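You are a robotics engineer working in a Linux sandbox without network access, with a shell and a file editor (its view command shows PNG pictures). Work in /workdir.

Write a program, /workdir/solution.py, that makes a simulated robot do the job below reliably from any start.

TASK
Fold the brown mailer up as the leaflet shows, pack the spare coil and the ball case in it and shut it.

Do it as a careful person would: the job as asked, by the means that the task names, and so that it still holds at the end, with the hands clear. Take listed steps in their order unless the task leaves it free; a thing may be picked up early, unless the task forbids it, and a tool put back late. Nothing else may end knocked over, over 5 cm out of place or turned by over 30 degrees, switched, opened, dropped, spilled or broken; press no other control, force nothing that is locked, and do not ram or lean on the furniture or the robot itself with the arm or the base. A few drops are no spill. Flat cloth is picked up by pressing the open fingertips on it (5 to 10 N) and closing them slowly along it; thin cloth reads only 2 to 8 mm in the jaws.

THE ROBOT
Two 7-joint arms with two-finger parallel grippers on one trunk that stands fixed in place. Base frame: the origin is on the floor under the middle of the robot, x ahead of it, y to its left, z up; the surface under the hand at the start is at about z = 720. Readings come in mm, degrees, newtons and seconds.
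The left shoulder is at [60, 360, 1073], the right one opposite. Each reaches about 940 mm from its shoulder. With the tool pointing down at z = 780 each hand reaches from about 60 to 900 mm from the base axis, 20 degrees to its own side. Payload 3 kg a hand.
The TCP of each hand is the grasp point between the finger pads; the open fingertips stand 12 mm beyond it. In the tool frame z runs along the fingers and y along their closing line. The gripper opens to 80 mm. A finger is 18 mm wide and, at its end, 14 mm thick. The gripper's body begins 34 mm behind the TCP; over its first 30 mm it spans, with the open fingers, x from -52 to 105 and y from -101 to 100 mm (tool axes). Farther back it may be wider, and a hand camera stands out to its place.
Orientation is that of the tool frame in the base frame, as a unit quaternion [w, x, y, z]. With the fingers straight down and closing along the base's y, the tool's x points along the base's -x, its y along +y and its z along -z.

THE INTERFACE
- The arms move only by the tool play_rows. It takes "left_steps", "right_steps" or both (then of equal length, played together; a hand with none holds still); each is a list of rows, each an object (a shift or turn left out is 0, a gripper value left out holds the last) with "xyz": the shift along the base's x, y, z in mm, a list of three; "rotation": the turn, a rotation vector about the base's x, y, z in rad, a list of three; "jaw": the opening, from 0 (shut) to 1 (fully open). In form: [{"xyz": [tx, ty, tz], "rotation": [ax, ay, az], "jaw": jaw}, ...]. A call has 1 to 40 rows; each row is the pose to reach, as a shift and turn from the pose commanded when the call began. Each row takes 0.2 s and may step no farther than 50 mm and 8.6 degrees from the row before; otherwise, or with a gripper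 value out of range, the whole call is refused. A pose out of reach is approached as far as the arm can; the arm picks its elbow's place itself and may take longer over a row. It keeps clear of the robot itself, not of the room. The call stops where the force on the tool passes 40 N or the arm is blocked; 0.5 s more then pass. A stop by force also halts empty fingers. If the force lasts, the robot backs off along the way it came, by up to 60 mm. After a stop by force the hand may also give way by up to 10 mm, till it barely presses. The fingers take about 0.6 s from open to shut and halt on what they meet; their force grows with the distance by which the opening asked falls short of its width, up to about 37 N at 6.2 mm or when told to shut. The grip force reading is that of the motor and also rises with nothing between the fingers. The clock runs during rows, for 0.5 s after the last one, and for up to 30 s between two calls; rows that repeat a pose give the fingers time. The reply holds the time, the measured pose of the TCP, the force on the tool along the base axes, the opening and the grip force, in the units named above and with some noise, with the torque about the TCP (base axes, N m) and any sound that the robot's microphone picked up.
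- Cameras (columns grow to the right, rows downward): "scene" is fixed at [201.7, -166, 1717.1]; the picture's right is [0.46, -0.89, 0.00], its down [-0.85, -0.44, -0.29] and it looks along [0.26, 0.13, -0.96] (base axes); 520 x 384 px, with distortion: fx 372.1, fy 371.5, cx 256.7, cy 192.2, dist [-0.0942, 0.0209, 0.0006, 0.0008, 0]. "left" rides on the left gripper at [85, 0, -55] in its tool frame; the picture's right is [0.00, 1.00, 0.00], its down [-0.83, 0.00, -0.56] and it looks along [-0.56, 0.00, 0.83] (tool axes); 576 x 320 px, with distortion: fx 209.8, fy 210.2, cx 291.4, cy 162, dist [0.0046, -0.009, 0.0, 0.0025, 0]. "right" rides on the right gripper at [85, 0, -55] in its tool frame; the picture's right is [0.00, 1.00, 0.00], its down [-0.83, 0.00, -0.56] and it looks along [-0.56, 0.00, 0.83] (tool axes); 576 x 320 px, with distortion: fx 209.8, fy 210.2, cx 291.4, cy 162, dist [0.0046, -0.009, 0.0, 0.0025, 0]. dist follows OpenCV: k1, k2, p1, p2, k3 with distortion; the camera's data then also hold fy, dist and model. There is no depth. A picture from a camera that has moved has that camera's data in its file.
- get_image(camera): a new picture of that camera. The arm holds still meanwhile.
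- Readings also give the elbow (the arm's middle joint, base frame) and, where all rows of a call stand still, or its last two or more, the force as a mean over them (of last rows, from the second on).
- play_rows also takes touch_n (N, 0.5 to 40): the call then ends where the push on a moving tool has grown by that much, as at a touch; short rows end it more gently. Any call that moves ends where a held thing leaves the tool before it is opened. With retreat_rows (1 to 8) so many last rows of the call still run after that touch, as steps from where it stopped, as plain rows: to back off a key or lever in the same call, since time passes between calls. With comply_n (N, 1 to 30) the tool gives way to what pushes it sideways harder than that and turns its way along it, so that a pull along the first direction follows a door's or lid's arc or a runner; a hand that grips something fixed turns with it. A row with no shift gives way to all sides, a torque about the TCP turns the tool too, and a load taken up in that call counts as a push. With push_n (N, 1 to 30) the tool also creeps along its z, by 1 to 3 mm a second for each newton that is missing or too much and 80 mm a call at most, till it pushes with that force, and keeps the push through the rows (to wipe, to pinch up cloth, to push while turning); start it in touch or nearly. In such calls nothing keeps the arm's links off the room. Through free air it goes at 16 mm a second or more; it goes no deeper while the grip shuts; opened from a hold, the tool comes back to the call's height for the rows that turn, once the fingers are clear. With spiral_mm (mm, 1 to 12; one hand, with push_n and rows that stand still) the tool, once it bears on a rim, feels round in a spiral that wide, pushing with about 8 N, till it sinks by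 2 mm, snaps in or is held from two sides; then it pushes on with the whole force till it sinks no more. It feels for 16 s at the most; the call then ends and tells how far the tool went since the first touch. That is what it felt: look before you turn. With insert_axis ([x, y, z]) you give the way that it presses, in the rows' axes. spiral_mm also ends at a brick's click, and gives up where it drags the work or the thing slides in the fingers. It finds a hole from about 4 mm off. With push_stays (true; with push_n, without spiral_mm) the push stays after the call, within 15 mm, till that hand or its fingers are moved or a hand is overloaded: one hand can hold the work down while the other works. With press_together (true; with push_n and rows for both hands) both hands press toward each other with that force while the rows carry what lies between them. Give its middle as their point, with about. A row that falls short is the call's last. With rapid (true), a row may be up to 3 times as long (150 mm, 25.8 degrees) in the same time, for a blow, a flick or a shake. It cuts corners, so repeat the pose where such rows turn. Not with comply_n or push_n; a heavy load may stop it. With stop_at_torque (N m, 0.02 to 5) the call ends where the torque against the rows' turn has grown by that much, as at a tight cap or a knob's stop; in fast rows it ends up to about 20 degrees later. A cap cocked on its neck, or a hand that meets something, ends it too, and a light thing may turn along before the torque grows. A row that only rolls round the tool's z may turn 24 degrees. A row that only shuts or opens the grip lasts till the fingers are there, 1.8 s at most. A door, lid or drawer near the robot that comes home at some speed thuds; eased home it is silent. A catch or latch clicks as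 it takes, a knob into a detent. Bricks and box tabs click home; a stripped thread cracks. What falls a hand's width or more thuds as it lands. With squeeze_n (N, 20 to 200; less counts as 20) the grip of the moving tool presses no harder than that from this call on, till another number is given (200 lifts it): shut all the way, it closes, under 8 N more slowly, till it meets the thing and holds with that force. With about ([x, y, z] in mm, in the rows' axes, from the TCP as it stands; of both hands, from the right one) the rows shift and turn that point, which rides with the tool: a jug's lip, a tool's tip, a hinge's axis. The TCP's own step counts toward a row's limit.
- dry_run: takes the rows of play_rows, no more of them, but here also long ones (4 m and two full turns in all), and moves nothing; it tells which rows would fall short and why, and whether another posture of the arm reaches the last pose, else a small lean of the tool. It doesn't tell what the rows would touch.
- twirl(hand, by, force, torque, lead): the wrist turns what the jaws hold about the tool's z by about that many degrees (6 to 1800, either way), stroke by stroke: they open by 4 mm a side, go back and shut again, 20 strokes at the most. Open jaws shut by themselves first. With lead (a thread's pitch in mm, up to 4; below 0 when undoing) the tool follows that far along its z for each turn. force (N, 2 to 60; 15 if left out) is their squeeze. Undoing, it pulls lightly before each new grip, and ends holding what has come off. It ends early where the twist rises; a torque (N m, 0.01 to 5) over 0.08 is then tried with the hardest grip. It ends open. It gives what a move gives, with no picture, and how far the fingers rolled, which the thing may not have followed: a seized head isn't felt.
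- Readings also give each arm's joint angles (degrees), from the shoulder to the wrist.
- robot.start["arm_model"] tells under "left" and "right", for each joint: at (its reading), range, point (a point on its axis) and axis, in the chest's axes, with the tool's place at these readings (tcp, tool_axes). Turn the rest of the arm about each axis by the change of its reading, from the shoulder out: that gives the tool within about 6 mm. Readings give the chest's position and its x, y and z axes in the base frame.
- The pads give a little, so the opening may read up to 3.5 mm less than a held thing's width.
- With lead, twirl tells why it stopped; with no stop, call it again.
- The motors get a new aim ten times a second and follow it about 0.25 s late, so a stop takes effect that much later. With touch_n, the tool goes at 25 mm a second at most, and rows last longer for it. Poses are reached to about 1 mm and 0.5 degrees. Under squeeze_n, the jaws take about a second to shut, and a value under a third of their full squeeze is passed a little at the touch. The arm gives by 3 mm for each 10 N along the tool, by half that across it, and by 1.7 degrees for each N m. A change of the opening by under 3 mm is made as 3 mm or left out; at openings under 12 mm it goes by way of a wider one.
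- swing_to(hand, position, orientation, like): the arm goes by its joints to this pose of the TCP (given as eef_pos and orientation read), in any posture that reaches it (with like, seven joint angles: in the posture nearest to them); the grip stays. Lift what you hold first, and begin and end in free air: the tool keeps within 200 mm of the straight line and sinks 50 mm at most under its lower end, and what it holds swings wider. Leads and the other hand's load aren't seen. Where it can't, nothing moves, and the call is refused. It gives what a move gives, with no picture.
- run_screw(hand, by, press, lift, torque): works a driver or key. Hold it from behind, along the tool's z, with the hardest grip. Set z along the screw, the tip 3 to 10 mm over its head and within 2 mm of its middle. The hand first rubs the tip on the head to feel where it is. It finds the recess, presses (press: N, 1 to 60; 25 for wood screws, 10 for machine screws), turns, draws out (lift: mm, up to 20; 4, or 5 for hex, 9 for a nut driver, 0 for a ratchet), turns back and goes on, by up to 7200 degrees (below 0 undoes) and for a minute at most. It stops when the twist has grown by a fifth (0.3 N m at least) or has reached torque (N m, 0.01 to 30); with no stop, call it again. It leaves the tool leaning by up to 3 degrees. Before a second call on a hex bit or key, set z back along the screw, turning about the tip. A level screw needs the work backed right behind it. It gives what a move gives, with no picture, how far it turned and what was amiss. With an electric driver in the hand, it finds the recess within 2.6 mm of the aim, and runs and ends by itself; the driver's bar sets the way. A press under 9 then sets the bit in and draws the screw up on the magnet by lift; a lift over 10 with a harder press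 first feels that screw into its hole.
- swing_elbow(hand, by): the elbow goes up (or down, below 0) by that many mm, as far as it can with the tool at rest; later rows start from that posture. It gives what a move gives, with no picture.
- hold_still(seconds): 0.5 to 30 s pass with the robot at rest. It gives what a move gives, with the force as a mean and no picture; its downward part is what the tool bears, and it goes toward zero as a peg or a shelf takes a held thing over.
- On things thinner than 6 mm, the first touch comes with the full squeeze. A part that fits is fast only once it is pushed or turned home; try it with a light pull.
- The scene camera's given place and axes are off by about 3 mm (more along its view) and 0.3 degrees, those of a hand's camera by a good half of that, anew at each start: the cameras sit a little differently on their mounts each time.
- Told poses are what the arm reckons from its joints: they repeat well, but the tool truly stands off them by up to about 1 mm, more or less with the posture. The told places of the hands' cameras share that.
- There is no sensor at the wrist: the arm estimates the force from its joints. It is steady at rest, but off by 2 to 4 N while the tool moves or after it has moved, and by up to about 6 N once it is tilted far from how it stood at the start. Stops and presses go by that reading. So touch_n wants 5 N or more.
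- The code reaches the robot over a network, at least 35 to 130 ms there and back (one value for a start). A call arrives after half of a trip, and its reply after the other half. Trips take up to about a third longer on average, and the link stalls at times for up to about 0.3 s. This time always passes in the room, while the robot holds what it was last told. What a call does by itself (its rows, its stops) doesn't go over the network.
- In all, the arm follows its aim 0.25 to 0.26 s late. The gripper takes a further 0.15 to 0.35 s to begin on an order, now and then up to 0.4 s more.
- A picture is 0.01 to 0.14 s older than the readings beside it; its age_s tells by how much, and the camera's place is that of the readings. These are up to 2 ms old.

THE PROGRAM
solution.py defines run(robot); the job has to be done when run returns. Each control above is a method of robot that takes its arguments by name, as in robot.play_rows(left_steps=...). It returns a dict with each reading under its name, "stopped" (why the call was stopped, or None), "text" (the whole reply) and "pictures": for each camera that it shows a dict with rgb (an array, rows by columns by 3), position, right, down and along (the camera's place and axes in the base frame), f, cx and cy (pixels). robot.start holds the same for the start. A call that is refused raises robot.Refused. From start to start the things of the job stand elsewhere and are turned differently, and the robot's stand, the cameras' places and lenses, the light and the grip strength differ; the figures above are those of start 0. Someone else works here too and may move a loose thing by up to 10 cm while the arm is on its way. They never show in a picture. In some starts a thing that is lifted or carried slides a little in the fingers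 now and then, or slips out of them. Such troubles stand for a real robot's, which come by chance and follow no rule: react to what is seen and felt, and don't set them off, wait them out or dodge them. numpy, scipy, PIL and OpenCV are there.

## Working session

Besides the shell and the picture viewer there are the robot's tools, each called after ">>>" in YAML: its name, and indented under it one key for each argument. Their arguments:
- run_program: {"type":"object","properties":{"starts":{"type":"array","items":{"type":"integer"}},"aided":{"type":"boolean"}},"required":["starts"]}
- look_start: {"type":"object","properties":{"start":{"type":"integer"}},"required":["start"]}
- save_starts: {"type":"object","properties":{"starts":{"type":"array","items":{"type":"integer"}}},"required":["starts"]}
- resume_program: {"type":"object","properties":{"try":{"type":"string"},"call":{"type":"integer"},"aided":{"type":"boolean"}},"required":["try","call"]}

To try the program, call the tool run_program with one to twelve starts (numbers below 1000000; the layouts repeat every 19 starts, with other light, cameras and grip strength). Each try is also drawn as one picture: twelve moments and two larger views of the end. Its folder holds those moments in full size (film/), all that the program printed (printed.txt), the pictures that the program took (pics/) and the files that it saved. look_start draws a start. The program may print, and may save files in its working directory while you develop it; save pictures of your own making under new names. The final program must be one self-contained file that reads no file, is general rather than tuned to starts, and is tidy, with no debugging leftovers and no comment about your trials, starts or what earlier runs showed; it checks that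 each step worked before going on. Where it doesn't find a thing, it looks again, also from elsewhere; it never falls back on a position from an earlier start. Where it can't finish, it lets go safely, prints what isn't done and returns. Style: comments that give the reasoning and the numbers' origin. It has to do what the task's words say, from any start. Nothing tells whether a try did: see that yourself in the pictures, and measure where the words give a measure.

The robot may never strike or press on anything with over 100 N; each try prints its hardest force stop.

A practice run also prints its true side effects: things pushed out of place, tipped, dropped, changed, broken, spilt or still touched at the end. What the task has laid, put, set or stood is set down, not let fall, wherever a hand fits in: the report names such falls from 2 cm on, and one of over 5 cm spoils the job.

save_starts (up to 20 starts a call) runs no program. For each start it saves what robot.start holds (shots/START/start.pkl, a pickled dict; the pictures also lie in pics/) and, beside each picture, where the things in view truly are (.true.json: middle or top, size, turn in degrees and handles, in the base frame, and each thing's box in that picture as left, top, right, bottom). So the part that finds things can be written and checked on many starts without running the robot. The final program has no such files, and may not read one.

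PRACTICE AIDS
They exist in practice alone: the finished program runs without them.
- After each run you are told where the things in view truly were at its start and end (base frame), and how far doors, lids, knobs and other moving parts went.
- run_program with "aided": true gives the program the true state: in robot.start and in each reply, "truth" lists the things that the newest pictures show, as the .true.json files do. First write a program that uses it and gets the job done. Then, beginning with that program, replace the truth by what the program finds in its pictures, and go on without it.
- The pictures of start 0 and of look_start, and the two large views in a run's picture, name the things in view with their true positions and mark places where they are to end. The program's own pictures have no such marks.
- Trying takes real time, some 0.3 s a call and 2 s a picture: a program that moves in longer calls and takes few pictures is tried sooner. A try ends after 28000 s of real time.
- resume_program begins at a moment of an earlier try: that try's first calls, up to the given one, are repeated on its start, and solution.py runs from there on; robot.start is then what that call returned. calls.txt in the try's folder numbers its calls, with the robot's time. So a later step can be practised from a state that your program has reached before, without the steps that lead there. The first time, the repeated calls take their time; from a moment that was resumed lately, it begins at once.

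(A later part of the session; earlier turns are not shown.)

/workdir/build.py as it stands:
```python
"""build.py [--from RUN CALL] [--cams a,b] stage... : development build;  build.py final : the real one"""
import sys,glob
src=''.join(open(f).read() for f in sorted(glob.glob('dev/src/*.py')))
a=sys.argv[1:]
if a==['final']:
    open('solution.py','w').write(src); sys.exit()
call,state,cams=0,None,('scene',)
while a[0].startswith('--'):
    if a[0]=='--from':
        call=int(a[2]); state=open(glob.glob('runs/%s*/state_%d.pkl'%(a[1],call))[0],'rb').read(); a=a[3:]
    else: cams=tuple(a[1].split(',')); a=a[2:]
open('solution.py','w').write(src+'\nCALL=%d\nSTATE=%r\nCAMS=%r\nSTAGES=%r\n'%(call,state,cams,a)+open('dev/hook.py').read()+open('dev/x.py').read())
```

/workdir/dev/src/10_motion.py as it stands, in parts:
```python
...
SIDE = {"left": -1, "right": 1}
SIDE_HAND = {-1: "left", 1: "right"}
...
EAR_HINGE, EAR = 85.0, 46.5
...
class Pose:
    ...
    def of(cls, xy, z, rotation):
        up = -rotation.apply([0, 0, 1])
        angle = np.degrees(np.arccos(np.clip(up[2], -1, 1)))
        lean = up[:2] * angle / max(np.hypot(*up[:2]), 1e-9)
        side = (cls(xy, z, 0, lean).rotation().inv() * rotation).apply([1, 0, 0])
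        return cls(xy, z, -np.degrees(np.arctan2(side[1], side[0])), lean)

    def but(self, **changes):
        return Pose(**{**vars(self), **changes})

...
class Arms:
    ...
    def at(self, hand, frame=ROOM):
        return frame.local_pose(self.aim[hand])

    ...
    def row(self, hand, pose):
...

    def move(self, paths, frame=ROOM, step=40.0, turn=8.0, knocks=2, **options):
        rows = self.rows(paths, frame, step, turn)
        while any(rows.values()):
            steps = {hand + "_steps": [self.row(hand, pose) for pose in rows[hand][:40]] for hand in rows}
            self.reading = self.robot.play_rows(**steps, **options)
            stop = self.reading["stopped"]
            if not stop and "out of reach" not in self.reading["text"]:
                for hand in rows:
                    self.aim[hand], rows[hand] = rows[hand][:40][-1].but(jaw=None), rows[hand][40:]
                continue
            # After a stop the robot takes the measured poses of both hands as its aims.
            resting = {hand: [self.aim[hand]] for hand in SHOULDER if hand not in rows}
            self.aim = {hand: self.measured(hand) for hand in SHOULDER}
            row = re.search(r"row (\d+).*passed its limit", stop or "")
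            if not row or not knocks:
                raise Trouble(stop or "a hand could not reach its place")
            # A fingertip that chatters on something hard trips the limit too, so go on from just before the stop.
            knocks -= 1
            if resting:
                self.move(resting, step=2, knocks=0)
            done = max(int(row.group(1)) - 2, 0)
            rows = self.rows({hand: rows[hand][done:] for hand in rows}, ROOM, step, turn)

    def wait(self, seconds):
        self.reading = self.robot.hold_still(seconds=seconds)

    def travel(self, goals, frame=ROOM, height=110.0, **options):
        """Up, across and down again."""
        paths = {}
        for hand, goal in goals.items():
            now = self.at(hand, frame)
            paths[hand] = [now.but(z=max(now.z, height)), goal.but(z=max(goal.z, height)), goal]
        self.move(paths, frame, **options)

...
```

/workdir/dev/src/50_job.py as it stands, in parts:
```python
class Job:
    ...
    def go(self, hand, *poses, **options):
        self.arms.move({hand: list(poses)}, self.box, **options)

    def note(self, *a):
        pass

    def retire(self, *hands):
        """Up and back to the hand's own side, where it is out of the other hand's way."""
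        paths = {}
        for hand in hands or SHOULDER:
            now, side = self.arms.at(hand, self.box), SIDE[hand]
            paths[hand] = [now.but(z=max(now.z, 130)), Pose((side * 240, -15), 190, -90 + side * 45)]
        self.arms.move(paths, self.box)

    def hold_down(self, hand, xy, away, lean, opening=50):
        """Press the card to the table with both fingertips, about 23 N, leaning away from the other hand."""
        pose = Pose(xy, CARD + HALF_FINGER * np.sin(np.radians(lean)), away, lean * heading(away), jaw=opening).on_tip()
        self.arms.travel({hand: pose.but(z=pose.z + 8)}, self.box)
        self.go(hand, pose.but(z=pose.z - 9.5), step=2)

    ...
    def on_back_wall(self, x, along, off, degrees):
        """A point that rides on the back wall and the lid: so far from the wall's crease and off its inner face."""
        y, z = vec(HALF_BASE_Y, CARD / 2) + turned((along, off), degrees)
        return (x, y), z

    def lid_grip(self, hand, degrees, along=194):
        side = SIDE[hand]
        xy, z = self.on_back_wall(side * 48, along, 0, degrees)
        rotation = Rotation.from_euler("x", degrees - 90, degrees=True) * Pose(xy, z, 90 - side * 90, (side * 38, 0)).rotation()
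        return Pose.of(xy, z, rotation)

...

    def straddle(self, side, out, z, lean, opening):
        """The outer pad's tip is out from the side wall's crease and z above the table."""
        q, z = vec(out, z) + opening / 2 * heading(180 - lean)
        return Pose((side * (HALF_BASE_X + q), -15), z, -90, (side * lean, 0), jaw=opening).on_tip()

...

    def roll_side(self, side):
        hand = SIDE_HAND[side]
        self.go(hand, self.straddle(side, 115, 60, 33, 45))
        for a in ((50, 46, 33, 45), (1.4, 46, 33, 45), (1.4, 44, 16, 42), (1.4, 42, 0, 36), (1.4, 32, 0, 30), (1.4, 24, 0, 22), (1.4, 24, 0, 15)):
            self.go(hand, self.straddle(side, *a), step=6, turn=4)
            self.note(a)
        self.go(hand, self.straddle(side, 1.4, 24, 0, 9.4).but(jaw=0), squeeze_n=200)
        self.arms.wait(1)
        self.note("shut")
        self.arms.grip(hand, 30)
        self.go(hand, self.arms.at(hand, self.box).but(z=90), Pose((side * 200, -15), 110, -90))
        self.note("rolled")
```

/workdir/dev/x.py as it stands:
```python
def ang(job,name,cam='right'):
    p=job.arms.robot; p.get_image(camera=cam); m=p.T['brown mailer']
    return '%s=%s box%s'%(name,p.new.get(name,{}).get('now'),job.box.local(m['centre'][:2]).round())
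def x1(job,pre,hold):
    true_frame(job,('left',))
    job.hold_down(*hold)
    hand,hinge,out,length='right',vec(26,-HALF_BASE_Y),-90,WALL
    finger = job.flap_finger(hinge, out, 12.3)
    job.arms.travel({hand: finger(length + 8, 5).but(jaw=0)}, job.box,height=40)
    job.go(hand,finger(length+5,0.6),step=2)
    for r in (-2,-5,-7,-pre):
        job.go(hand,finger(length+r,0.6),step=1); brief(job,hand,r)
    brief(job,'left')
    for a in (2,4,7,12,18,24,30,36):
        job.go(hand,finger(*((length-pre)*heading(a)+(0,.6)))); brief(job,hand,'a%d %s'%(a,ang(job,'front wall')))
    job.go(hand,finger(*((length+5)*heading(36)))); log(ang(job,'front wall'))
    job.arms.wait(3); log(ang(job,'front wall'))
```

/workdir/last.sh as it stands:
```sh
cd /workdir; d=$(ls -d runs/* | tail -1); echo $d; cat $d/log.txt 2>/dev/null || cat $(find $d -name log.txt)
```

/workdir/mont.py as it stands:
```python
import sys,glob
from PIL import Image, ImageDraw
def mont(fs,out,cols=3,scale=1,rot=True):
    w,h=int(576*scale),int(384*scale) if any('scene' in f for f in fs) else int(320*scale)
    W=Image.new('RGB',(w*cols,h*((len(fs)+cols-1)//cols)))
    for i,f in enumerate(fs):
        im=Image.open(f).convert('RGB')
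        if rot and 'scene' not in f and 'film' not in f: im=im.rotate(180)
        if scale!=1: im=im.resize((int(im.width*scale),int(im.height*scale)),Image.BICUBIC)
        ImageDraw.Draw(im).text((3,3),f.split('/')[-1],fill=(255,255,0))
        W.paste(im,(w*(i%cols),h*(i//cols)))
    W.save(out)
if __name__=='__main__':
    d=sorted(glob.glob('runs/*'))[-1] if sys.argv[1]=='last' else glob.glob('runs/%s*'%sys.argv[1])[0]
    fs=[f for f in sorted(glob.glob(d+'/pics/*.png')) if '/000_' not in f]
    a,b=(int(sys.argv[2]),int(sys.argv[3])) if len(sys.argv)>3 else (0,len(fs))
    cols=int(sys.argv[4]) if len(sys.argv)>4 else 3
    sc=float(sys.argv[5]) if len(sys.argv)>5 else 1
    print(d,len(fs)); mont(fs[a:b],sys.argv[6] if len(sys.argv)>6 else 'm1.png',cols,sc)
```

View /workdir/m1.png

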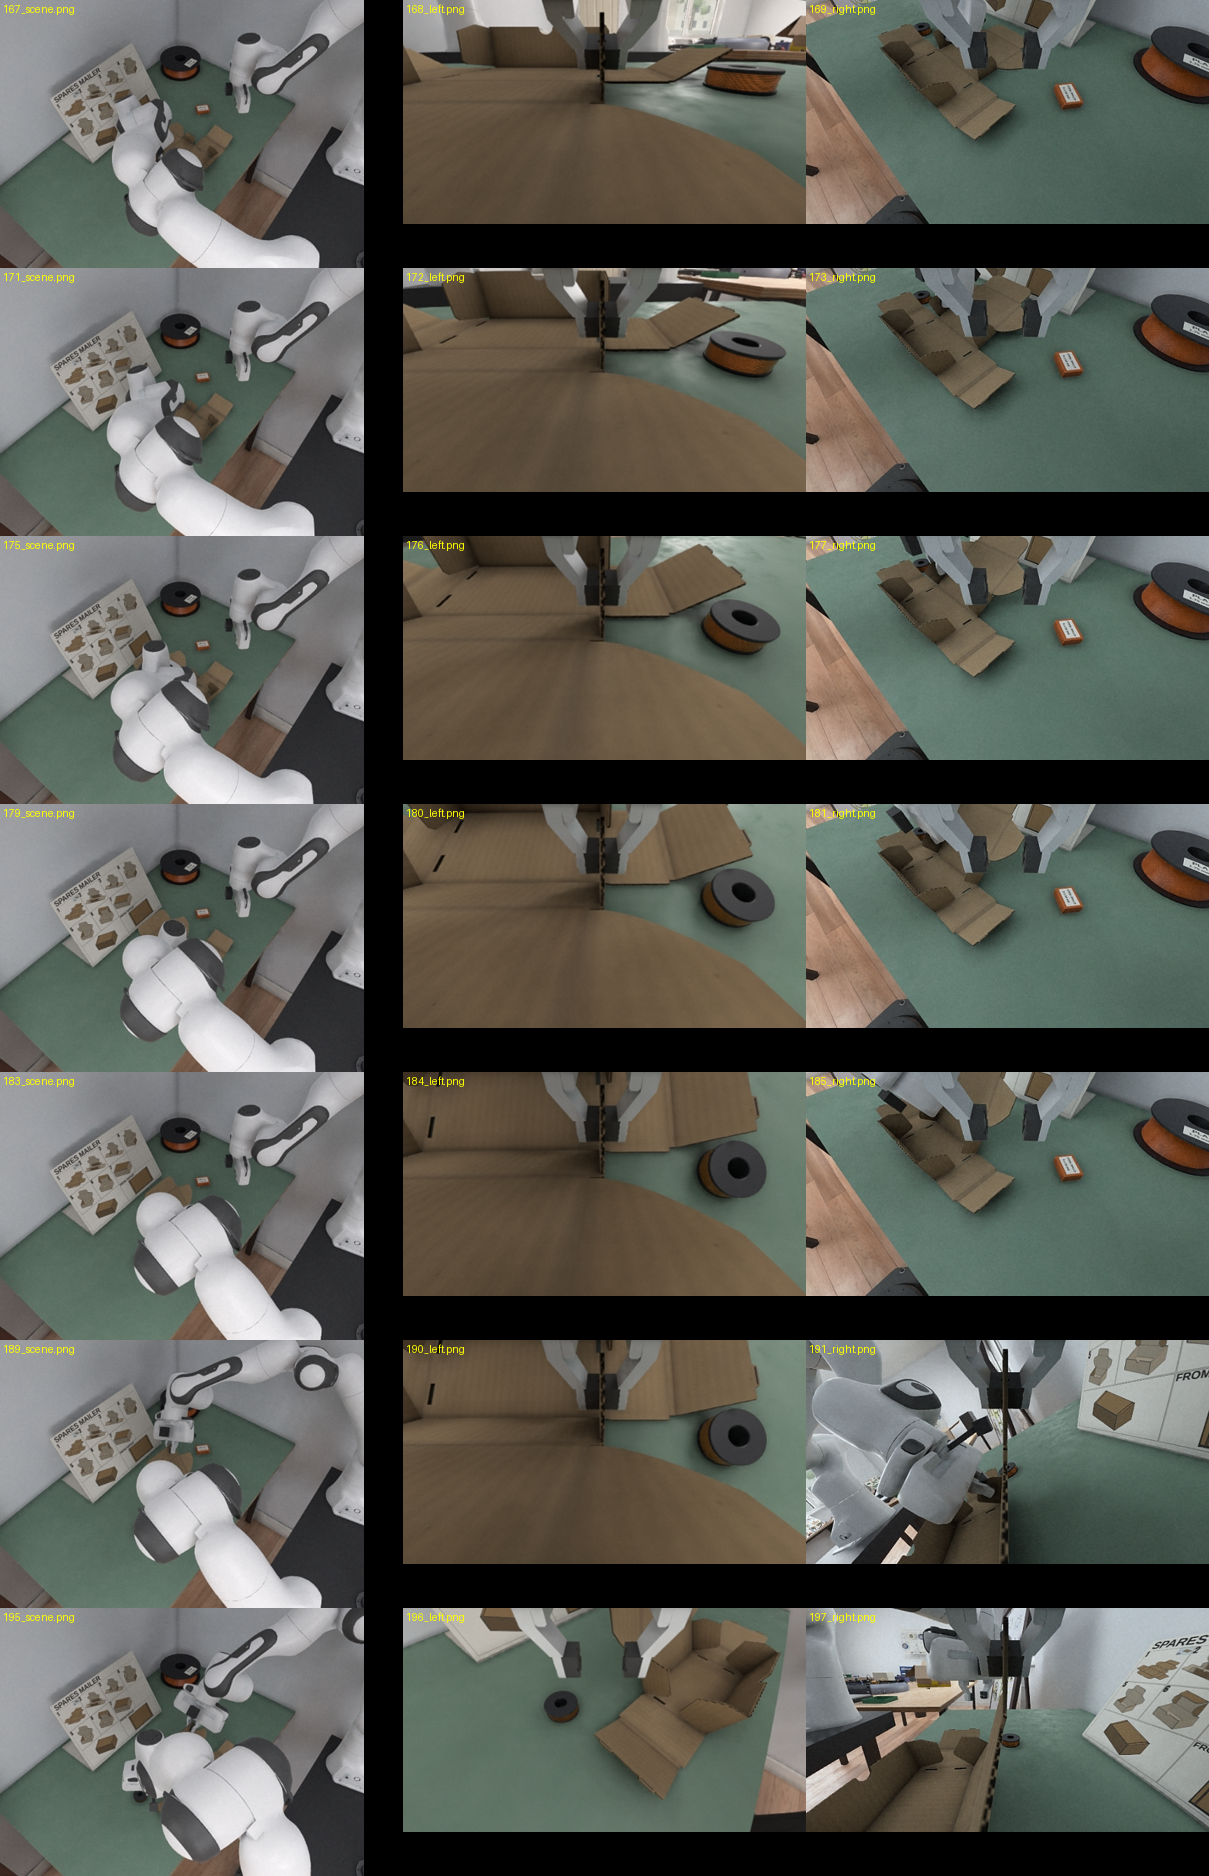

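```bash
cd /workdir && python3 - <<'E'
s=open('dev/src/50_job.py').read()
a=s.index('    def lid_grip'); b=s.index('    def straddle')
s=s[:a]+'''    def lid_grip(self, hand, degrees, along=194, back=0):
        side = SIDE[hand]
        xy, z = self.on_back_wall(side * 48, along, 0, degrees)
        rotation = Rotation.from_euler("x", degrees - back - 90, degrees=True) * Pose(xy, z, 90 - side * 90, (side * 38, 0)).rotation()
        return Pose.of(xy, z, rotation)

    def back_wall(self):
        def crank(degrees, off=30):
            return Pose(*self.on_back_wall(-EAR_HINGE - 2, 36, off, degrees), 90, (0, 33 - degrees))

        self.arms.travel({"left": crank(0, 70).but(jaw=40)}, self.box)
        self.go("left", crank(0), step=15)
        self.arms.grip("left", 0, squeeze_n=200)
        self.go("left", *map(crank, np.linspace(0, 60, 21)))
        self.note("cranked")
        grip = self.lid_grip("right", 56, 192)
        back = -50 * grip.rotation().apply([0, 0, 1])
        self.arms.travel({"right": grip.but(xy=grip.xy + back[:2], z=grip.z + back[2], jaw=80)}, self.box, height=200)
        self.go("right", grip, step=15)
        self.arms.grip("right", 0, squeeze_n=200)
        self.note("lid pinched")
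        self.go("left", *map(crank, np.linspace(60, 52, 5)))
        self.note("eased")
        self.arms.grip("left", 30)
        self.go("left", crank(52).but(xy=(-95, 20), z=95), Pose((-200, -15), 130, -135))
        self.note("let go")

    def stand_back_wall(self):
        self.hold_down("left", (-135, 0), 180, 25)
        self.note("held")
        for a in (66, 76, 86):
            self.go("right", *(self.lid_grip("right", b, 194, 2) for b in np.linspace(a - 6, a, 8)), step=4)
            self.note(a)
        self.go("right", self.lid_grip("right", 91, 193, 2), step=2)
        self.note("upright")
        for along in (190, 187):
            self.go("right", self.lid_grip("right", 91, along, 2), step=1)
            self.note(along)
        self.retire("left")
        self.note("alone")

'''+s[b:]
open('dev/src/50_job.py','w').write(s)
E
python3 dev/fake.py 530 25 -95 '@fw=80 lfe=80 rfe=80 liw=28 riw=28' 'job.back_wall()' '@fw=80 lfe=80 rfe=80 lbe=82 rbe=82 bw=90 riw=28 liw=28 -tf' 'job.stand_back_wall()'
python3 build.py --from 036 129 --cams left,right 'job.back_wall()' 'true_frame(job,("left",))' 'job.stand_back_wall()'
```

```text
base x 530
job.back_wall()              gap(103, 'cam', 'fing', 9, 5) lim(20, 'l', 'q6', 5) elbowY-335 far+300 err0 t23
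     l:dark/lfe (3, 5, 21)
job.stand_back_wall()        gap(121, 'hub', 'palm', 17, 8) lim(34, 'l', 'q4', 20) elbowY-310 far+297 err0 t21
     l:cam/liw (0, 13, 9)
     l:body/llw (2, 12, 9)
     l:u1/llw (2, 20, 4)
     l:palm/llw (3, 12, 9)
     l:cam/table (3, 13, 9)
```

>>> resume_program:
  try: "036_start7"
  call: 129
  aided: true

```text
start 7: the program ran to its end; ended at 338 s after 44 calls; force stops 0; side effects: spares flap is still touched; picture: runs/039_start7/film.png
truly, at the start (base frame, mm): brown mailer middle [521.0, 25.0, 721.0], turned -95.0 degrees; spare coil middle [614.0, 223.0, 729.0], turned -171.0 degrees; brown mailer inside top [525.0, 25.0, 723.0], turned -95.0 degrees; ball case middle [662.0, -241.0, 729.0], turned -132.0 degrees; brown mailer left wall top middle [535.0, 177.0, 721.0], turned to 0.0 degrees (shut 90.0, open 0.0); brown mailer left inner wall middle [538.0, 210.0, 721.0], turned to 0.0 degrees (shut 90.0, open 0.0); brown mailer left outer wall middle [532.0, 144.0, 721.0], turned to -0.0 degrees (shut 90.0, open 0.0); brown mailer left back ear middle [612.0, 125.0, 721.0], turned to 0.0 degrees (shut 90.0, open 0.0); brown mailer left front ear middle [450.0, 140.0, 721.0], turned to -0.0 degrees (shut 90.0, open 0.0); brown mailer left lid wing middle [694.0, 109.0, 721.0], turned to 0.0 degrees (shut 90.0, open 0.0); brown mailer right inner wall middle [504.0, -160.0, 721.0], turned to 0.0 degrees (shut 90.0, open 0.0); brown mailer right wall top middle [507.0, -127.0, 721.0], turned to 0.0 degrees (shut 90.0, open 0.0); brown mailer back wall middle [604.0, 18.0, 721.0], turned to -0.0 degrees (shut 90.0, open 0.0); brown mailer right outer wall middle [510.0, -93.0, 721.0], turned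 to -0.0 degrees (shut 90.0, open 0.0); brown mailer front wall middle [439.0, 33.0, 721.0], turned to 0.0 degrees (shut 90.0, open 0.0); brown mailer right back ear middle [592.0, -90.0, 721.0], turned to 0.0 degrees (shut 90.0, open 0.0)
truly, at the end (base frame, mm): brown mailer middle [510.0, 30.0, 721.0], turned -95.0 degrees; spare coil middle [614.0, 222.0, 729.0], turned -170.0 degrees; brown mailer inside top [514.0, 29.0, 723.0], turned -95.0 degrees; brown mailer tuck flap middle [562.0, 25.0, 910.0], turned to -4.4 degrees (shut 90.0, open 0.0); brown mailer right lid wing middle [557.0, -74.0, 833.0], turned to 0.6 degrees (shut 90.0, open 0.0); brown mailer lid middle [566.0, 25.0, 833.0], turned to 10.5 degrees (shut 90.0, open 0.0); brown mailer right back ear middle [536.0, -60.0, 753.0], turned to 84.6 degrees (shut 90.0, open 0.0); brown mailer back wall middle [566.0, 25.0, 752.0], turned to 83.7 degrees (shut 90.0, open 0.0); brown mailer left lid wing middle [574.0, 124.0, 833.0], turned to 0.5 degrees (shut 90.0, open 0.0); brown mailer left inner wall middle [526.0, 211.0, 736.0], turned to 28.2 degrees (shut 90.0, open 0.0); brown mailer right front ear middle [467.0, -56.0, 754.0], turned to 80.0 degrees (shut 90.0, open 0.0); brown mailer front wall middle [453.0, 35.0, 751.0], turned to 79.5 degrees (shut 90.0, open 0.0); brown mailer left wall top middle [523.0, 182.0, 722.0], turned to 1.3 degrees (shut 90.0, open 0.0); brown mailer right outer wall middle [500.0, -89.0, 722.0], turned to 0.1 degrees (shut 90.0, open 0.0); brown mailer left back ear middle [551.0, 115.0, 753.0], turned to 82.4 degrees (shut 90.0, open 0.0); brown mailer left front ear middle [483.0, 121.0, 754.0], turned to 80.2 degrees (shut 90.0, open 0.0)
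truly, parts that move: brown mailer left wall top turns from 90 (shut) to 0 (open) degrees: 0 at the start, 0 to 6.4 on the way, 1.3 at the end; brown mailer left inner wall turns from 90 (shut) to 0 (open) degrees: 0 at the start, 0 to 28.4 on the way, 28.2 at the end; brown mailer left outer wall turns from 90 (shut) to 0 (open) degrees: -0 at the start, -5 to 0.8 on the way, 0 at the end; brown mailer left back ear turns from 90 (shut) to 0 (open) degrees: 0 at the start, 0 to 90.5 on the way, 82.4 at the end; brown mailer left front ear turns from 90 (shut) to 0 (open) degrees: -0 at the start, -0 to 80.4 on the way, 80.2 at the end; brown mailer left lid wing turns from 90 (shut) to 0 (open) degrees: 0 at the start, 0 to 0.5 on the way, 0.5 at the end; brown mailer right inner wall turns from 90 (shut) to 0 (open) degrees: 0 at the start, 0 to 28.5 on the way, 28.5 at the end; brown mailer right wall top turns from 90 (shut) to 0 (open) degrees: 0 at the start, 0 to 1.2 on the way, 1.2 at the end
```

```bash
cd /workdir && ./last.sh
```

```text
runs/039_start7
135 t=300 cranked: box(-2 -4 0) bw=56 fw=80 lbe=90 lfe=80 liw=28 rbe=85 riw=28 || l(-87 44 49) e(0 0 2) F(-1 2 5) w3 | r(240 -16 190) e(0 0 0) F(-1 0 1) w25 | 
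140 t=306 lid pinched: box(-3 -4 1) bw=55 fw=80 lbe=90 lfe=80 liw=28 rbe=85 || l(-87 44 49) e(0 -1 2) F(0 0 7) w3 | r(48 159 161) e(0 0 0) F(-3 0 1) w3 | 
143 t=308 eased: box(-3 -5 0) z2 tilt1 bw=48 fw=80 lbe=90 lfe=80 liw=28 l=10 rbe=85 || l(-87 50 49) e(0 -1 1) F(1 -2 4) w3 | r(48 160 160) e(0 0 0) F(-2 1 1) w3 | 
147 t=314 let go: box(-1 -18 0) z6 tilt6 bw=39 fw=80 lbe=82 lfe=80 liw=28 l=6 rbe=85 tf=5 || l(-200 -15 130) e(0 0 0) F(3 1 -1) w30 | r(48 160 160) e(0 0 0) F(-1 1 1) w3 | 
== call 147 after job.back_wall()
== call 148 after true_frame(job,("left",))
152 t=319 held: box(-1 0 0) z7 tilt1 bw=46 fw=80 lbe=82 lfe=80 liw=28 low=-5 lwt=6 l=6 rbe=85 rfe=80 tf=4 || l(-140 1 18) e(1 1 10) F(4 -5 29) w50 | r(48 176 159) e(-1 -2 -2) F(-3 -2 1) w3 | 
155 t=323 66: box(0 0 0) z1 tilt1 bw=62 fw=80 lbe=82 lfe=80 liw=28 lwt=2 l=7 rbe=85 rfe=80 tf=-4 || l(-139 1 18) e(1 1 10) F(5 -4 28) w50 | r(49 131 180) e(1 0 1) F(0 3 2) w3 | 
158 t=326 76: box(0 0 0) z1 tilt1 fw=80 lbe=82 lfe=80 liw=28 lwt=2 l=7 rbe=85 rfe=80 tf=-4 || l(-140 1 18) e(1 1 10) F(4 -4 28) w50 | r(49 99 191) e(1 0 1) F(-1 2 2) w3 | 
161 t=329 86: box(0 0 0) z1 tilt1 fw=80 lbe=82 lfe=80 liw=28 lwt=2 l=7 rbe=85 rfe=80 tf=-4 || l(-140 1 18) e(1 1 10) F(4 -3 27) w50 | r(50 66 196) e(2 0 1) F(1 3 2) w3 | 
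164 t=332 upright: box(0 0 0) bw=87 fw=80 lbe=82 lfe=80 liw=28 lwt=2 l=7 rbe=85 rfe=80 tf=-4 || l(-140 1 18) e(0 1 10) F(4 -4 28) w50 | r(49 50 196) e(1 1 2) F(2 3 6) w3 | 
167 t=333 190: box(0 0 0) bw=86 fw=80 lbe=82 lfe=80 liw=28 lwt=2 l=7 rbe=85 rfe=80 tf=-4 || l(-140 1 18) e(0 1 10) F(4 -4 28) w50 | r(50 51 196) e(2 1 5) F(4 2 10) w3 | 
170 t=335 187: box(-1 0 0) bw=85 fw=80 lbe=82 lfe=80 liw=28 lwt=2 l=8 rbe=85 rfe=80 tf=-4 || l(-140 1 18) e(0 1 10) F(4 -3 28) w50 | r(51 51 195) e(3 2 7) F(6 1 16) w3 | 
173 t=338 alone: box(-2 -1 0) bw=84 fw=80 lbe=82 liw=28 l=10 rbe=85 rfe=80 tf=-4 || l(-240 -16 190) e(0 -1 0) F(1 2 -1) w50 | r(50 51 195) e(2 2 7) F(3 1 15) w3 | 
== call 173 after job.stand_back_wall()
```

```bash
cd /workdir && python3 build.py --from 039 173 --cams left,right 'job.go("right", job.lid_grip("right", 94, 188, 6), step=2); job.note("adj")' 'true_frame(job,("left",))' 'job.raise_side(-1)' 'job.roll_side(-1)'
```

```text
(no output)
```

>>> resume_program:
  try: "039_start7"
  call: 173
  aided: true

```text
start 7: the program ran to its end; ended at 387 s after 50 calls; force stops 0; side effects: spares flap is still touched; spares left side is still touched; spares left inner is still touched; picture: runs/040_start7/film.png
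truly, at the start (base frame, mm): brown mailer middle [521.0, 25.0, 721.0], turned -95.0 degrees; spare coil middle [614.0, 223.0, 729.0], turned -171.0 degrees; brown mailer inside top [525.0, 25.0, 723.0], turned -95.0 degrees; ball case middle [662.0, -241.0, 729.0], turned -132.0 degrees; brown mailer left wall top middle [535.0, 177.0, 721.0], turned to 0.0 degrees (shut 90.0, open 0.0); brown mailer left inner wall middle [538.0, 210.0, 721.0], turned to 0.0 degrees (shut 90.0, open 0.0); brown mailer left outer wall middle [532.0, 144.0, 721.0], turned to -0.0 degrees (shut 90.0, open 0.0); brown mailer left back ear middle [612.0, 125.0, 721.0], turned to 0.0 degrees (shut 90.0, open 0.0); brown mailer left front ear middle [450.0, 140.0, 721.0], turned to -0.0 degrees (shut 90.0, open 0.0); brown mailer left lid wing middle [694.0, 109.0, 721.0], turned to 0.0 degrees (shut 90.0, open 0.0); brown mailer right inner wall middle [504.0, -160.0, 721.0], turned to 0.0 degrees (shut 90.0, open 0.0); brown mailer right wall top middle [507.0, -127.0, 721.0], turned to 0.0 degrees (shut 90.0, open 0.0); brown mailer back wall middle [604.0, 18.0, 721.0], turned to -0.0 degrees (shut 90.0, open 0.0); brown mailer right outer wall middle [510.0, -93.0, 721.0], turned to -0.0 degrees (shut 90.0, open 0.0); brown mailer front wall middle [439.0, 33.0, 721.0], turned to 0.0 degrees (shut 90.0, open 0.0); brown mailer right back ear middle [592.0, -90.0, 721.0], turned to 0.0 degrees (shut 90.0, open 0.0)
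truly, at the end (base frame, mm): brown mailer middle [508.0, 31.0, 722.0], turned -95.0 degrees; spare coil middle [614.0, 222.0, 729.0], turned -170.0 degrees; brown mailer inside top [512.0, 31.0, 723.0], turned -95.0 degrees; brown mailer left inner wall middle [515.0, 107.0, 758.0], turned to 123.5 degrees (shut 90.0, open 0.0); brown mailer left outer wall middle [516.0, 119.0, 752.0], turned to 90.4 degrees (shut 90.0, open 0.0); brown mailer left front ear middle [479.0, 119.0, 755.0], turned to 89.9 degrees (shut 90.0, open 0.0); brown mailer left wall top middle [516.0, 116.0, 785.0], turned to 43.1 degrees (shut 90.0, open 0.0); brown mailer tuck flap middle [551.0, 28.0, 911.0], turned to -6.1 degrees (shut 90.0, open 0.0); brown mailer front wall middle [449.0, 37.0, 751.0], turned to 76.9 degrees (shut 90.0, open 0.0); brown mailer right lid wing middle [547.0, -72.0, 834.0], turned to 0.6 degrees (shut 90.0, open 0.0); brown mailer lid middle [556.0, 27.0, 834.0], turned to 4.9 degrees (shut 90.0, open 0.0); brown mailer left lid wing middle [565.0, 126.0, 834.0], turned to -1.4 degrees (shut 90.0, open 0.0); brown mailer back wall middle [561.0, 27.0, 753.0], turned to 90.1 degrees (shut 90.0, open 0.0); brown mailer right back ear middle [530.0, -58.0, 751.0], turned to 84.5 degrees (shut 90.0, open 0.0); brown mailer right front ear middle [464.0, -54.0, 755.0], turned to 79.9 degrees (shut 90.0, open 0.0); brown mailer right outer wall middle [498.0, -87.0, 722.0], turned to 0.2 degrees (shut 90.0, open 0.0)
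truly, parts that move: brown mailer left wall top turns from 90 (shut) to 0 (open) degrees: 0 at the start, -0.8 to 43.1 on the way, 43.1 at the end; brown mailer left inner wall turns from 90 (shut) to 0 (open) degrees: 0 at the start, 0 to 130.2 on the way, 123.5 at the end; brown mailer left outer wall turns from 90 (shut) to 0 (open) degrees: -0 at the start, -5 to 90.5 on the way, 90.4 at the end; brown mailer left back ear turns from 90 (shut) to 0 (open) degrees: 0 at the start, 0 to 90.5 on the way, 90 at the end; brown mailer left front ear turns from 90 (shut) to 0 (open) degrees: -0 at the start, -0 to 90.4 on the way, 89.9 at the end; brown mailer left lid wing turns from 90 (shut) to 0 (open) degrees: 0 at the start, -1.5 to 0.5 on the way, -1.4 at the end; brown mailer right inner wall turns from 90 (shut) to 0 (open) degrees: 0 at the start, 0 to 28.5 on the way, 28.5 at the end; brown mailer right wall top turns from 90 (shut) to 0 (open) degrees: 0 at the start, 0 to 1.2 on the way, 1.2 at the end
```

```bash
cd /workdir && ./last.sh
```

```text
runs/040_start7
176 t=340 adj: box(-2 -1 0) bw=87 fw=80 lbe=82 liw=28 l=10 rbe=85 rfe=80 tf=-9 || l(-240 -15 190) e(0 0 0) F(1 2 -2) w50 | r(49 41 195) e(1 2 6) F(3 1 13) w3 | 
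== call 176 after job.go("right", job.lid_grip("right", 94, 188, 6), step=2); job.note("adj")
== call 177 after true_frame(job,("left",))
181 t=346 scooped: box(0 0 0) bw=88 fw=80 lbe=82 lfe=80 liw=82 low=3 lwt=12 l=10 rbe=85 tf=-8 || l(-145 -15 43) e(-1 0 1) F(-4 -2 3) w16 | r(51 42 195) e(1 1 6) F(3 1 12) w3 | 
185 t=349 pinched: box(0 0 0) bw=88 fw=80 lbe=82 lfe=80 liw=75 low=5 lwt=10 l=10 rbe=85 tf=-9 || l(-155 -15 45) e(-1 0 0) F(-3 0 2) w3 | r(51 42 195) e(1 1 6) F(2 2 12) w3 | 
188 t=351 20: box(0 0 0) bw=88 fw=80 lbe=82 lfe=80 liw=63 low=25 lwt=8 l=9 rbe=85 tf=-9 || l(-146 -16 66) e(0 -1 0) F(-3 -3 -1) w3 | r(51 42 194) e(1 1 6) F(2 2 12) w3 | 
191 t=354 40: box(-1 0 0) bw=88 fw=80 lbe=84 lfe=80 liw=51 low=44 lwt=5 l=9 rbe=85 tf=-8 || l(-130 -15 85) e(0 0 0) F(-1 0 1) w3 | r(51 42 194) e(1 1 5) F(1 2 11) w3 | 
195 t=365 raised: box(-1 0 0) bw=86 fw=78 lbe=90 lfe=90 liw=23 low=90 l=13 rbe=85 tf=-9 || l(-75 -15 103) e(0 0 -2) F(0 -1 -4) w3 | r(51 42 194) e(1 2 5) F(2 3 12) w3 | 
200 t=371 side: box(-2 -1 0) bw=87 lbe=84 lfe=80 liw=40 low=48 l=10 rbe=84 rfe=80 tf=-8 || l(-190 -15 138) e(1 0 0) F(2 -1 1) w45 | r(50 41 194) e(0 1 5) F(2 0 15) w3 | 
== call 200 after job.raise_side(-1)
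204 t=376 (50, 46, 33, 45): box(-2 -1 0) bw=88 fw=77 lbe=87 lfe=83 liw=79 low=69 lwt=10 l=10 rbe=84 tf=-8 || l(-126 -15 70) e(0 0 1) F(-2 0 4) w46 | r(50 41 194) e(0 1 5) F(0 1 14) w3 | 
207 t=378 (1.4, 46, 33, 45): box(-2 -1 0) bw=88 fw=77 lbe=90 lfe=90 liw=80 low=90 lwt=11 l=10 rbe=84 tf=-8 || l(-78 -15 68) e(-1 0 0) F(-5 -2 3) w46 | r(50 41 194) e(0 1 5) F(0 1 13) w3 | 
210 t=380 (1.4, 44, 16, 42): box(-1 -1 0) bw=88 fw=77 lbe=90 lfe=90 liw=100 low=90 lwt=11 l=10 rbe=84 rfe=80 tf=-8 || l(-73 -15 62) e(0 0 1) F(-4 -1 1) w42 | r(50 41 194) e(0 1 5) F(0 1 13) w3 | 
213 t=382 (1.4, 42, 0, 36): box(0 0 1) bw=88 fw=77 lfe=89 liw=125 low=89 lwt=7 l=10 rbe=84 rfe=80 tf=-9 || l(-74 -15 54) e(-2 0 0) F(-8 0 2) w28 | r(51 42 194) e(1 1 5) F(3 0 13) w3 | 
216 t=384 (1.4, 32, 0, 30): box(0 0 1) bw=88 fw=77 lfe=90 liw=129 low=90 lwt=16 l=10 rbe=84 rfe=80 tf=-9 || l(-75 -14 48) e(0 1 4) F(-3 1 7) w28 | r(51 42 194) e(1 1 5) F(2 1 12) w3 | 
219 t=385 (1.4, 24, 0, 22): box(0 0 0) bw=88 fw=77 lfe=90 liw=125 low=90 lwt=34 l=10 rbe=84 rfe=80 tf=-9 || l(-77 -15 39) e(1 0 3) F(-1 -1 7) w23 | r(51 41 194) e(1 1 5) F(2 1 13) w3 | 
   ! 220 ['stopped in row 1 (left hand): the held thing left the tool; the commanded pose is now the measured one']
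TROUBLE stopped in row 1 (left hand): the held thing left the tool; the commanded pose is now the measured one
223 t=387 trouble: box(-1 -2 0) bw=90 fw=77 lfe=90 liw=124 low=90 lwt=43 l=5 rbe=84 rfe=80 tf=-6 || l(-81 -16 37) e(0 0 0) F(-2 -1 1) w17 | r(50 41 195) e(0 0 0) F(-1 1 2) w3 | 
```

```bash
cd /workdir && python3 - <<'E'
s=open('dev/src/50_job.py').read()
a=s.index('    def roll_side')
s=s[:a]+'''    def roll_side(self, side):
        hand = SIDE_HAND[side]
        self.go(hand, self.straddle(side, 115, 60, 33, 45))
        for a in ((50, 46, 33, 45), (1.4, 46, 33, 45), (1.4, 44, 16, 42), (1.4, 42, 0, 36), (1.4, 32, 0, 30), (1.4, 24, 0, 26)):
            self.go(hand, self.straddle(side, *a), step=6, turn=4)
        self.note("straddled")
        self.go(hand, self.straddle(side, 1.4, 24, 0, 14).but(jaw=0), self.straddle(side, 1.4, 24, 0, 9.4).but(jaw=0), step=2, squeeze_n=200)
        self.arms.wait(1)
        self.note("shut")

    def after_roll(self, side):
        hand = SIDE_HAND[side]
        self.arms.grip(hand, 30)
        self.note("open")
        self.go(hand, self.arms.at(hand, self.box).but(z=90), Pose((side * 200, -15), 110, -90))
        self.note("rolled")
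'''
open('dev/src/50_job.py','w').write(s)
E
python3 build.py --from 040 200 --cams left,right  'job.roll_side(-1)' 'job.after_roll(-1)'
```

```text
(no output)
```

>>> resume_program:
  try: "040_start7"
  call: 200
  aided: true

```text
start 7: the program ran to its end; ended at 385 s after 10 calls; force stops 0; side effects: spares flap is still touched; spares left inner is still touched; picture: runs/041_start7/film.png
truly, at the start (base frame, mm): brown mailer middle [521.0, 25.0, 721.0], turned -95.0 degrees; spare coil middle [614.0, 223.0, 729.0], turned -171.0 degrees; brown mailer inside top [525.0, 25.0, 723.0], turned -95.0 degrees; ball case middle [662.0, -241.0, 729.0], turned -132.0 degrees; brown mailer left wall top middle [535.0, 177.0, 721.0], turned to 0.0 degrees (shut 90.0, open 0.0); brown mailer left inner wall middle [538.0, 210.0, 721.0], turned to 0.0 degrees (shut 90.0, open 0.0); brown mailer left outer wall middle [532.0, 144.0, 721.0], turned to -0.0 degrees (shut 90.0, open 0.0); brown mailer left back ear middle [612.0, 125.0, 721.0], turned to 0.0 degrees (shut 90.0, open 0.0); brown mailer left front ear middle [450.0, 140.0, 721.0], turned to -0.0 degrees (shut 90.0, open 0.0); brown mailer left lid wing middle [694.0, 109.0, 721.0], turned to 0.0 degrees (shut 90.0, open 0.0); brown mailer right inner wall middle [504.0, -160.0, 721.0], turned to 0.0 degrees (shut 90.0, open 0.0); brown mailer right wall top middle [507.0, -127.0, 721.0], turned to 0.0 degrees (shut 90.0, open 0.0); brown mailer back wall middle [604.0, 18.0, 721.0], turned to -0.0 degrees (shut 90.0, open 0.0); brown mailer right outer wall middle [510.0, -93.0, 721.0], turned to -0.0 degrees (shut 90.0, open 0.0); brown mailer front wall middle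 [439.0, 33.0, 721.0], turned to 0.0 degrees (shut 90.0, open 0.0); brown mailer right back ear middle [592.0, -90.0, 721.0], turned to 0.0 degrees (shut 90.0, open 0.0)
truly, at the end (base frame, mm): brown mailer middle [506.0, 32.0, 722.0], turned -95.0 degrees; spare coil middle [614.0, 222.0, 729.0], turned -170.0 degrees; brown mailer inside top [510.0, 32.0, 723.0], turned -95.0 degrees; brown mailer left inner wall middle [513.0, 103.0, 761.0], turned to 124.7 degrees (shut 90.0, open 0.0); brown mailer left outer wall middle [514.0, 120.0, 752.0], turned to 90.3 degrees (shut 90.0, open 0.0); brown mailer left front ear middle [478.0, 120.0, 755.0], turned to 89.8 degrees (shut 90.0, open 0.0); brown mailer left wall top middle [514.0, 118.0, 786.0], turned to 30.3 degrees (shut 90.0, open 0.0); brown mailer tuck flap middle [552.0, 27.0, 911.0], turned to -5.5 degrees (shut 90.0, open 0.0); brown mailer front wall middle [447.0, 37.0, 751.0], turned to 76.8 degrees (shut 90.0, open 0.0); brown mailer right lid wing middle [546.0, -72.0, 833.0], turned to 0.6 degrees (shut 90.0, open 0.0); brown mailer lid middle [556.0, 27.0, 833.0], turned to 5.9 degrees (shut 90.0, open 0.0); brown mailer left lid wing middle [565.0, 126.0, 834.0], turned to -1.4 degrees (shut 90.0, open 0.0); brown mailer back wall middle [559.0, 27.0, 752.0], turned to 88.8 degrees (shut 90.0, open 0.0); brown mailer right back ear middle [528.0, -58.0, 751.0], turned to 84.5 degrees (shut 90.0, open 0.0); brown mailer right front ear middle [461.0, -53.0, 755.0], turned to 79.9 degrees (shut 90.0, open 0.0); brown mailer right outer wall middle [495.0, -87.0, 722.0], turned to 0.2 degrees (shut 90.0, open 0.0)
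truly, parts that move: brown mailer left wall top turns from 90 (shut) to 0 (open) degrees: 0 at the start, -0.8 to 30.4 on the way, 30.3 at the end; brown mailer left inner wall turns from 90 (shut) to 0 (open) degrees: 0 at the start, 0 to 130 on the way, 124.7 at the end; brown mailer left outer wall turns from 90 (shut) to 0 (open) degrees: -0 at the start, -0 to 90.4 on the way, 90.3 at the end; brown mailer left back ear turns from 90 (shut) to 0 (open) degrees: 0 at the start, 0 to 90 on the way, 89.8 at the end; brown mailer left front ear turns from 90 (shut) to 0 (open) degrees: -0 at the start, -0 to 90.1 on the way, 89.8 at the end; brown mailer left lid wing turns from 90 (shut) to 0 (open) degrees: 0 at the start, -1.5 to 0.5 on the way, -1.4 at the end; brown mailer right inner wall turns from 90 (shut) to 0 (open) degrees: 0 at the start, 0 to 0 on the way, 0 at the end; brown mailer right wall top turns from 90 (shut) to 0 (open) degrees: 0 at the start, 0 to 0 on the way, 0 at the end
```

```bash
cd /workdir && ./last.sh; python3 mont.py last 0 8 2 1
```

```text
runs/041_start7
   ! 207 ['stopped in row 2 (left hand): the held thing left the tool; the commanded pose is now the measured one']
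TROUBLE stopped in row 2 (left hand): the held thing left the tool; the commanded pose is now the measured one
210 t=385 trouble: box(-2 -4 0) bw=89 fw=77 lbe=90 lfe=90 liw=125 low=90 lwt=30 l=6 rbe=84 rfe=80 tf=-6 || l(-78 -15 40) e(0 0 0) F(0 -2 1) w26 | r(50 41 195) e(0 0 0) F(-2 1 1) w3 | 
runs/041_start7 4
```

View /workdir/m1.png

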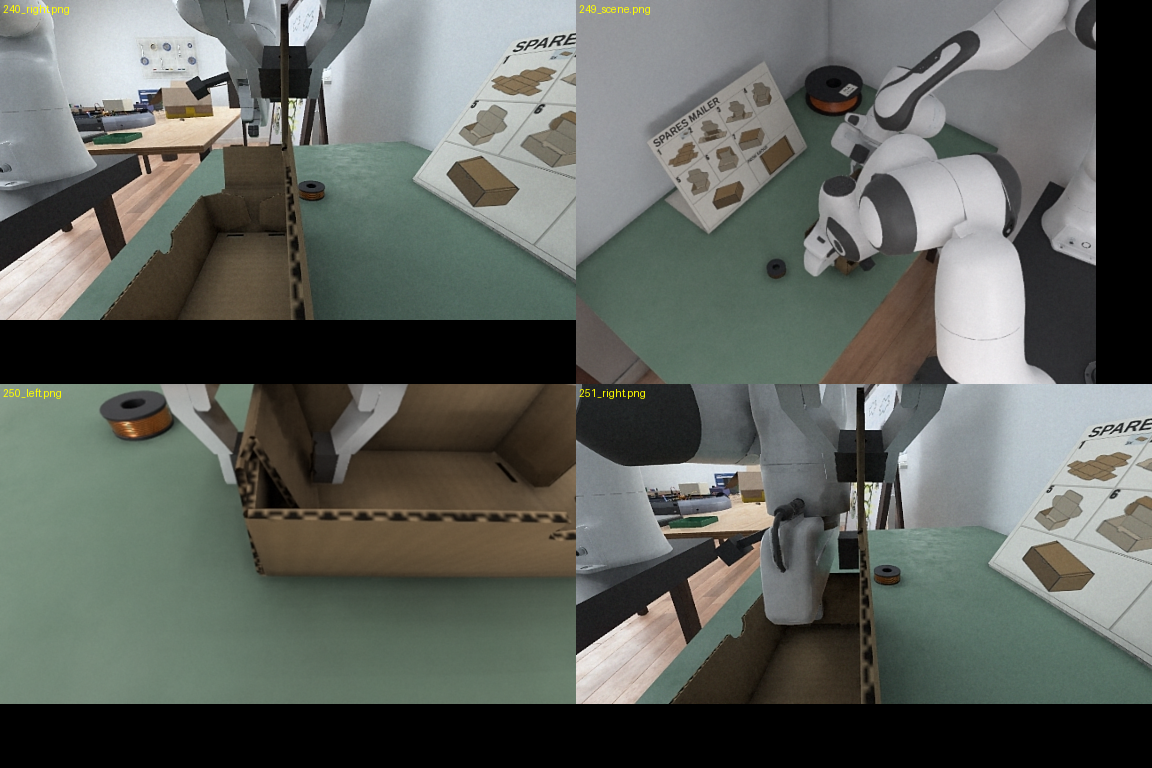

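```bash
cd /workdir && python3 - <<'E'
s=open('dev/src/10_motion.py').read()
s=s.replace('turn=8.0, knocks=2, **options','turn=8.0, knocks=2, yielding=False, **options')
s=s.replace('''re.search(r"row (\\d+).*passed its limit", stop or "")''','''re.search(r"row (\\d+).*(passed its limit%s)" % ("|left the tool" * yielding), stop or "")''')
s=s.replace('''            done = max(int(row.group(1)) - 2, 0)
''','''            done = max(int(row.group(1)) - 2, 0)
            self.jaw.update(dict.fromkeys(rows))
''')
open('dev/src/10_motion.py','w').write(s)
s=open('dev/src/50_job.py').read()
s=s.replace("self.go(hand, self.straddle(side, *a), step=6, turn=4)","self.go(hand, self.straddle(side, *a), step=6, turn=4, yielding=True)").replace("step=2, squeeze_n=200)","step=2, squeeze_n=200, yielding=True)")
open('dev/src/50_job.py','w').write(s)
E
grep -n "left the tool" dev/src/10_motion.py
python3 build.py --from 040 200 --cams left,right  'job.roll_side(-1)' 'job.after_roll(-1)'
```

```text
159:            row = re.search(r"row (\d+).*(passed its limit%s)" % ("|left the tool" * yielding), stop or "")
```

>>> resume_program:
  try: "040_start7"
  call: 200
  aided: true

```text
start 7: the program ran to its end; ended at 392 s after 19 calls; force stops 0; side effects: spares flap is still touched; picture: runs/042_start7/film.png
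truly, at the start (base frame, mm): brown mailer middle [521.0, 25.0, 721.0], turned -95.0 degrees; spare coil middle [614.0, 223.0, 729.0], turned -171.0 degrees; brown mailer inside top [525.0, 25.0, 723.0], turned -95.0 degrees; ball case middle [662.0, -241.0, 729.0], turned -132.0 degrees; brown mailer left wall top middle [535.0, 177.0, 721.0], turned to 0.0 degrees (shut 90.0, open 0.0); brown mailer left inner wall middle [538.0, 210.0, 721.0], turned to 0.0 degrees (shut 90.0, open 0.0); brown mailer left outer wall middle [532.0, 144.0, 721.0], turned to -0.0 degrees (shut 90.0, open 0.0); brown mailer left back ear middle [612.0, 125.0, 721.0], turned to 0.0 degrees (shut 90.0, open 0.0); brown mailer left front ear middle [450.0, 140.0, 721.0], turned to -0.0 degrees (shut 90.0, open 0.0); brown mailer left lid wing middle [694.0, 109.0, 721.0], turned to 0.0 degrees (shut 90.0, open 0.0); brown mailer right inner wall middle [504.0, -160.0, 721.0], turned to 0.0 degrees (shut 90.0, open 0.0); brown mailer right wall top middle [507.0, -127.0, 721.0], turned to 0.0 degrees (shut 90.0, open 0.0); brown mailer back wall middle [604.0, 18.0, 721.0], turned to -0.0 degrees (shut 90.0, open 0.0); brown mailer right outer wall middle [510.0, -93.0, 721.0], turned to -0.0 degrees (shut 90.0, open 0.0); brown mailer front wall middle [439.0, 33.0, 721.0], turned to 0.0 degrees (shut 90.0, open 0.0); brown mailer right back ear middle [592.0, -90.0, 721.0], turned to 0.0 degrees (shut 90.0, open 0.0)
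truly, at the end (base frame, mm): brown mailer middle [510.0, 32.0, 721.0], turned -95.0 degrees; spare coil middle [614.0, 222.0, 729.0], turned -170.0 degrees; brown mailer inside top [514.0, 32.0, 723.0], turned -95.0 degrees; brown mailer tuck flap middle [551.0, 28.0, 910.0], turned to -8.3 degrees (shut 90.0, open 0.0); brown mailer left wall top middle [521.0, 159.0, 772.0], turned to 26.5 degrees (shut 90.0, open 0.0); brown mailer right lid wing middle [548.0, -71.0, 833.0], turned to 0.6 degrees (shut 90.0, open 0.0); brown mailer lid middle [557.0, 28.0, 833.0], turned to 9.0 degrees (shut 90.0, open 0.0); brown mailer left inner wall middle [519.0, 134.0, 791.0], turned to 72.1 degrees (shut 90.0, open 0.0); brown mailer left lid wing middle [567.0, 127.0, 833.0], turned to -1.4 degrees (shut 90.0, open 0.0); brown mailer left outer wall middle [519.0, 139.0, 745.0], turned to 50.9 degrees (shut 90.0, open 0.0); brown mailer left front ear middle [481.0, 124.0, 755.0], turned to 80.4 degrees (shut 90.0, open 0.0); brown mailer left back ear middle [548.0, 116.0, 751.0], turned to 84.9 degrees (shut 90.0, open 0.0); brown mailer right back ear middle [532.0, -57.0, 751.0], turned to 84.5 degrees (shut 90.0, open 0.0); brown mailer back wall middle [563.0, 27.0, 752.0], turned to 88.2 degrees (shut 90.0, open 0.0); brown mailer front wall middle [451.0, 37.0, 751.0], turned to 77.6 degrees (shut 90.0, open 0.0); brown mailer right outer wall middle [499.0, -87.0, 722.0], turned to 0.2 degrees (shut 90.0, open 0.0)
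truly, parts that move: brown mailer left wall top turns from 90 (shut) to 0 (open) degrees: 0 at the start, 0 to 54 on the way, 26.5 at the end; brown mailer left inner wall turns from 90 (shut) to 0 (open) degrees: 0 at the start, 0 to 129.6 on the way, 72.1 at the end; brown mailer left outer wall turns from 90 (shut) to 0 (open) degrees: -0 at the start, -0 to 90.5 on the way, 50.9 at the end; brown mailer left back ear turns from 90 (shut) to 0 (open) degrees: 0 at the start, 0 to 90 on the way, 84.9 at the end; brown mailer left front ear turns from 90 (shut) to 0 (open) degrees: -0 at the start, -0 to 90.1 on the way, 80.4 at the end; brown mailer left lid wing turns from 90 (shut) to 0 (open) degrees: 0 at the start, -1.5 to 0 on the way, -1.4 at the end; brown mailer right inner wall turns from 90 (shut) to 0 (open) degrees: 0 at the start, 0 to 0 on the way, 0 at the end; brown mailer right wall top turns from 90 (shut) to 0 (open) degrees: 0 at the start, 0 to 0 on the way, 0 at the end
```

```bash
cd /workdir && ./last.sh; python3 mont.py last 0 8 2 1
```

```text
runs/042_start7
209 t=385 straddled: box(0 0 0) bw=88 fw=77 lbe=90 lfe=90 liw=125 low=90 lwt=30 l=10 rbe=84 rfe=80 tf=-9 || l(-76 -15 38) e(1 0 2) F(-1 0 5) w26 | r(51 41 194) e(1 1 5) F(2 0 13) w3 | 
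213 t=389 shut: box(-2 -1 0) bw=88 fw=78 lfe=90 liw=123 low=90 lwt=54 l=10 rbe=84 rfe=80 tf=-8 || l(-85 -15 36) e(0 0 0) F(1 1 -1) w10 | r(50 41 194) e(0 1 5) F(0 0 12) w3 | 
== call 213 after job.roll_side(-1)
216 t=390 open: box(-2 -1 0) bw=88 fw=78 lfe=90 liw=120 low=90 lwt=43 l=10 rbe=84 rfe=80 tf=-8 || l(-85 -15 37) e(0 0 1) F(1 0 0) w30 | r(50 41 194) e(0 1 5) F(0 0 12) w3 | 
219 t=392 rolled: box(-2 0 0) bw=88 fw=78 lbe=85 lfe=80 liw=72 low=51 lwt=26 l=9 rbe=84 rfe=80 tf=-8 || l(-200 -15 110) e(0 0 0) F(1 -2 -1) w30 | r(49 41 194) e(0 1 5) F(0 1 12) w3 | 
== call 219 after job.after_roll(-1)
runs/042_start7 9
```

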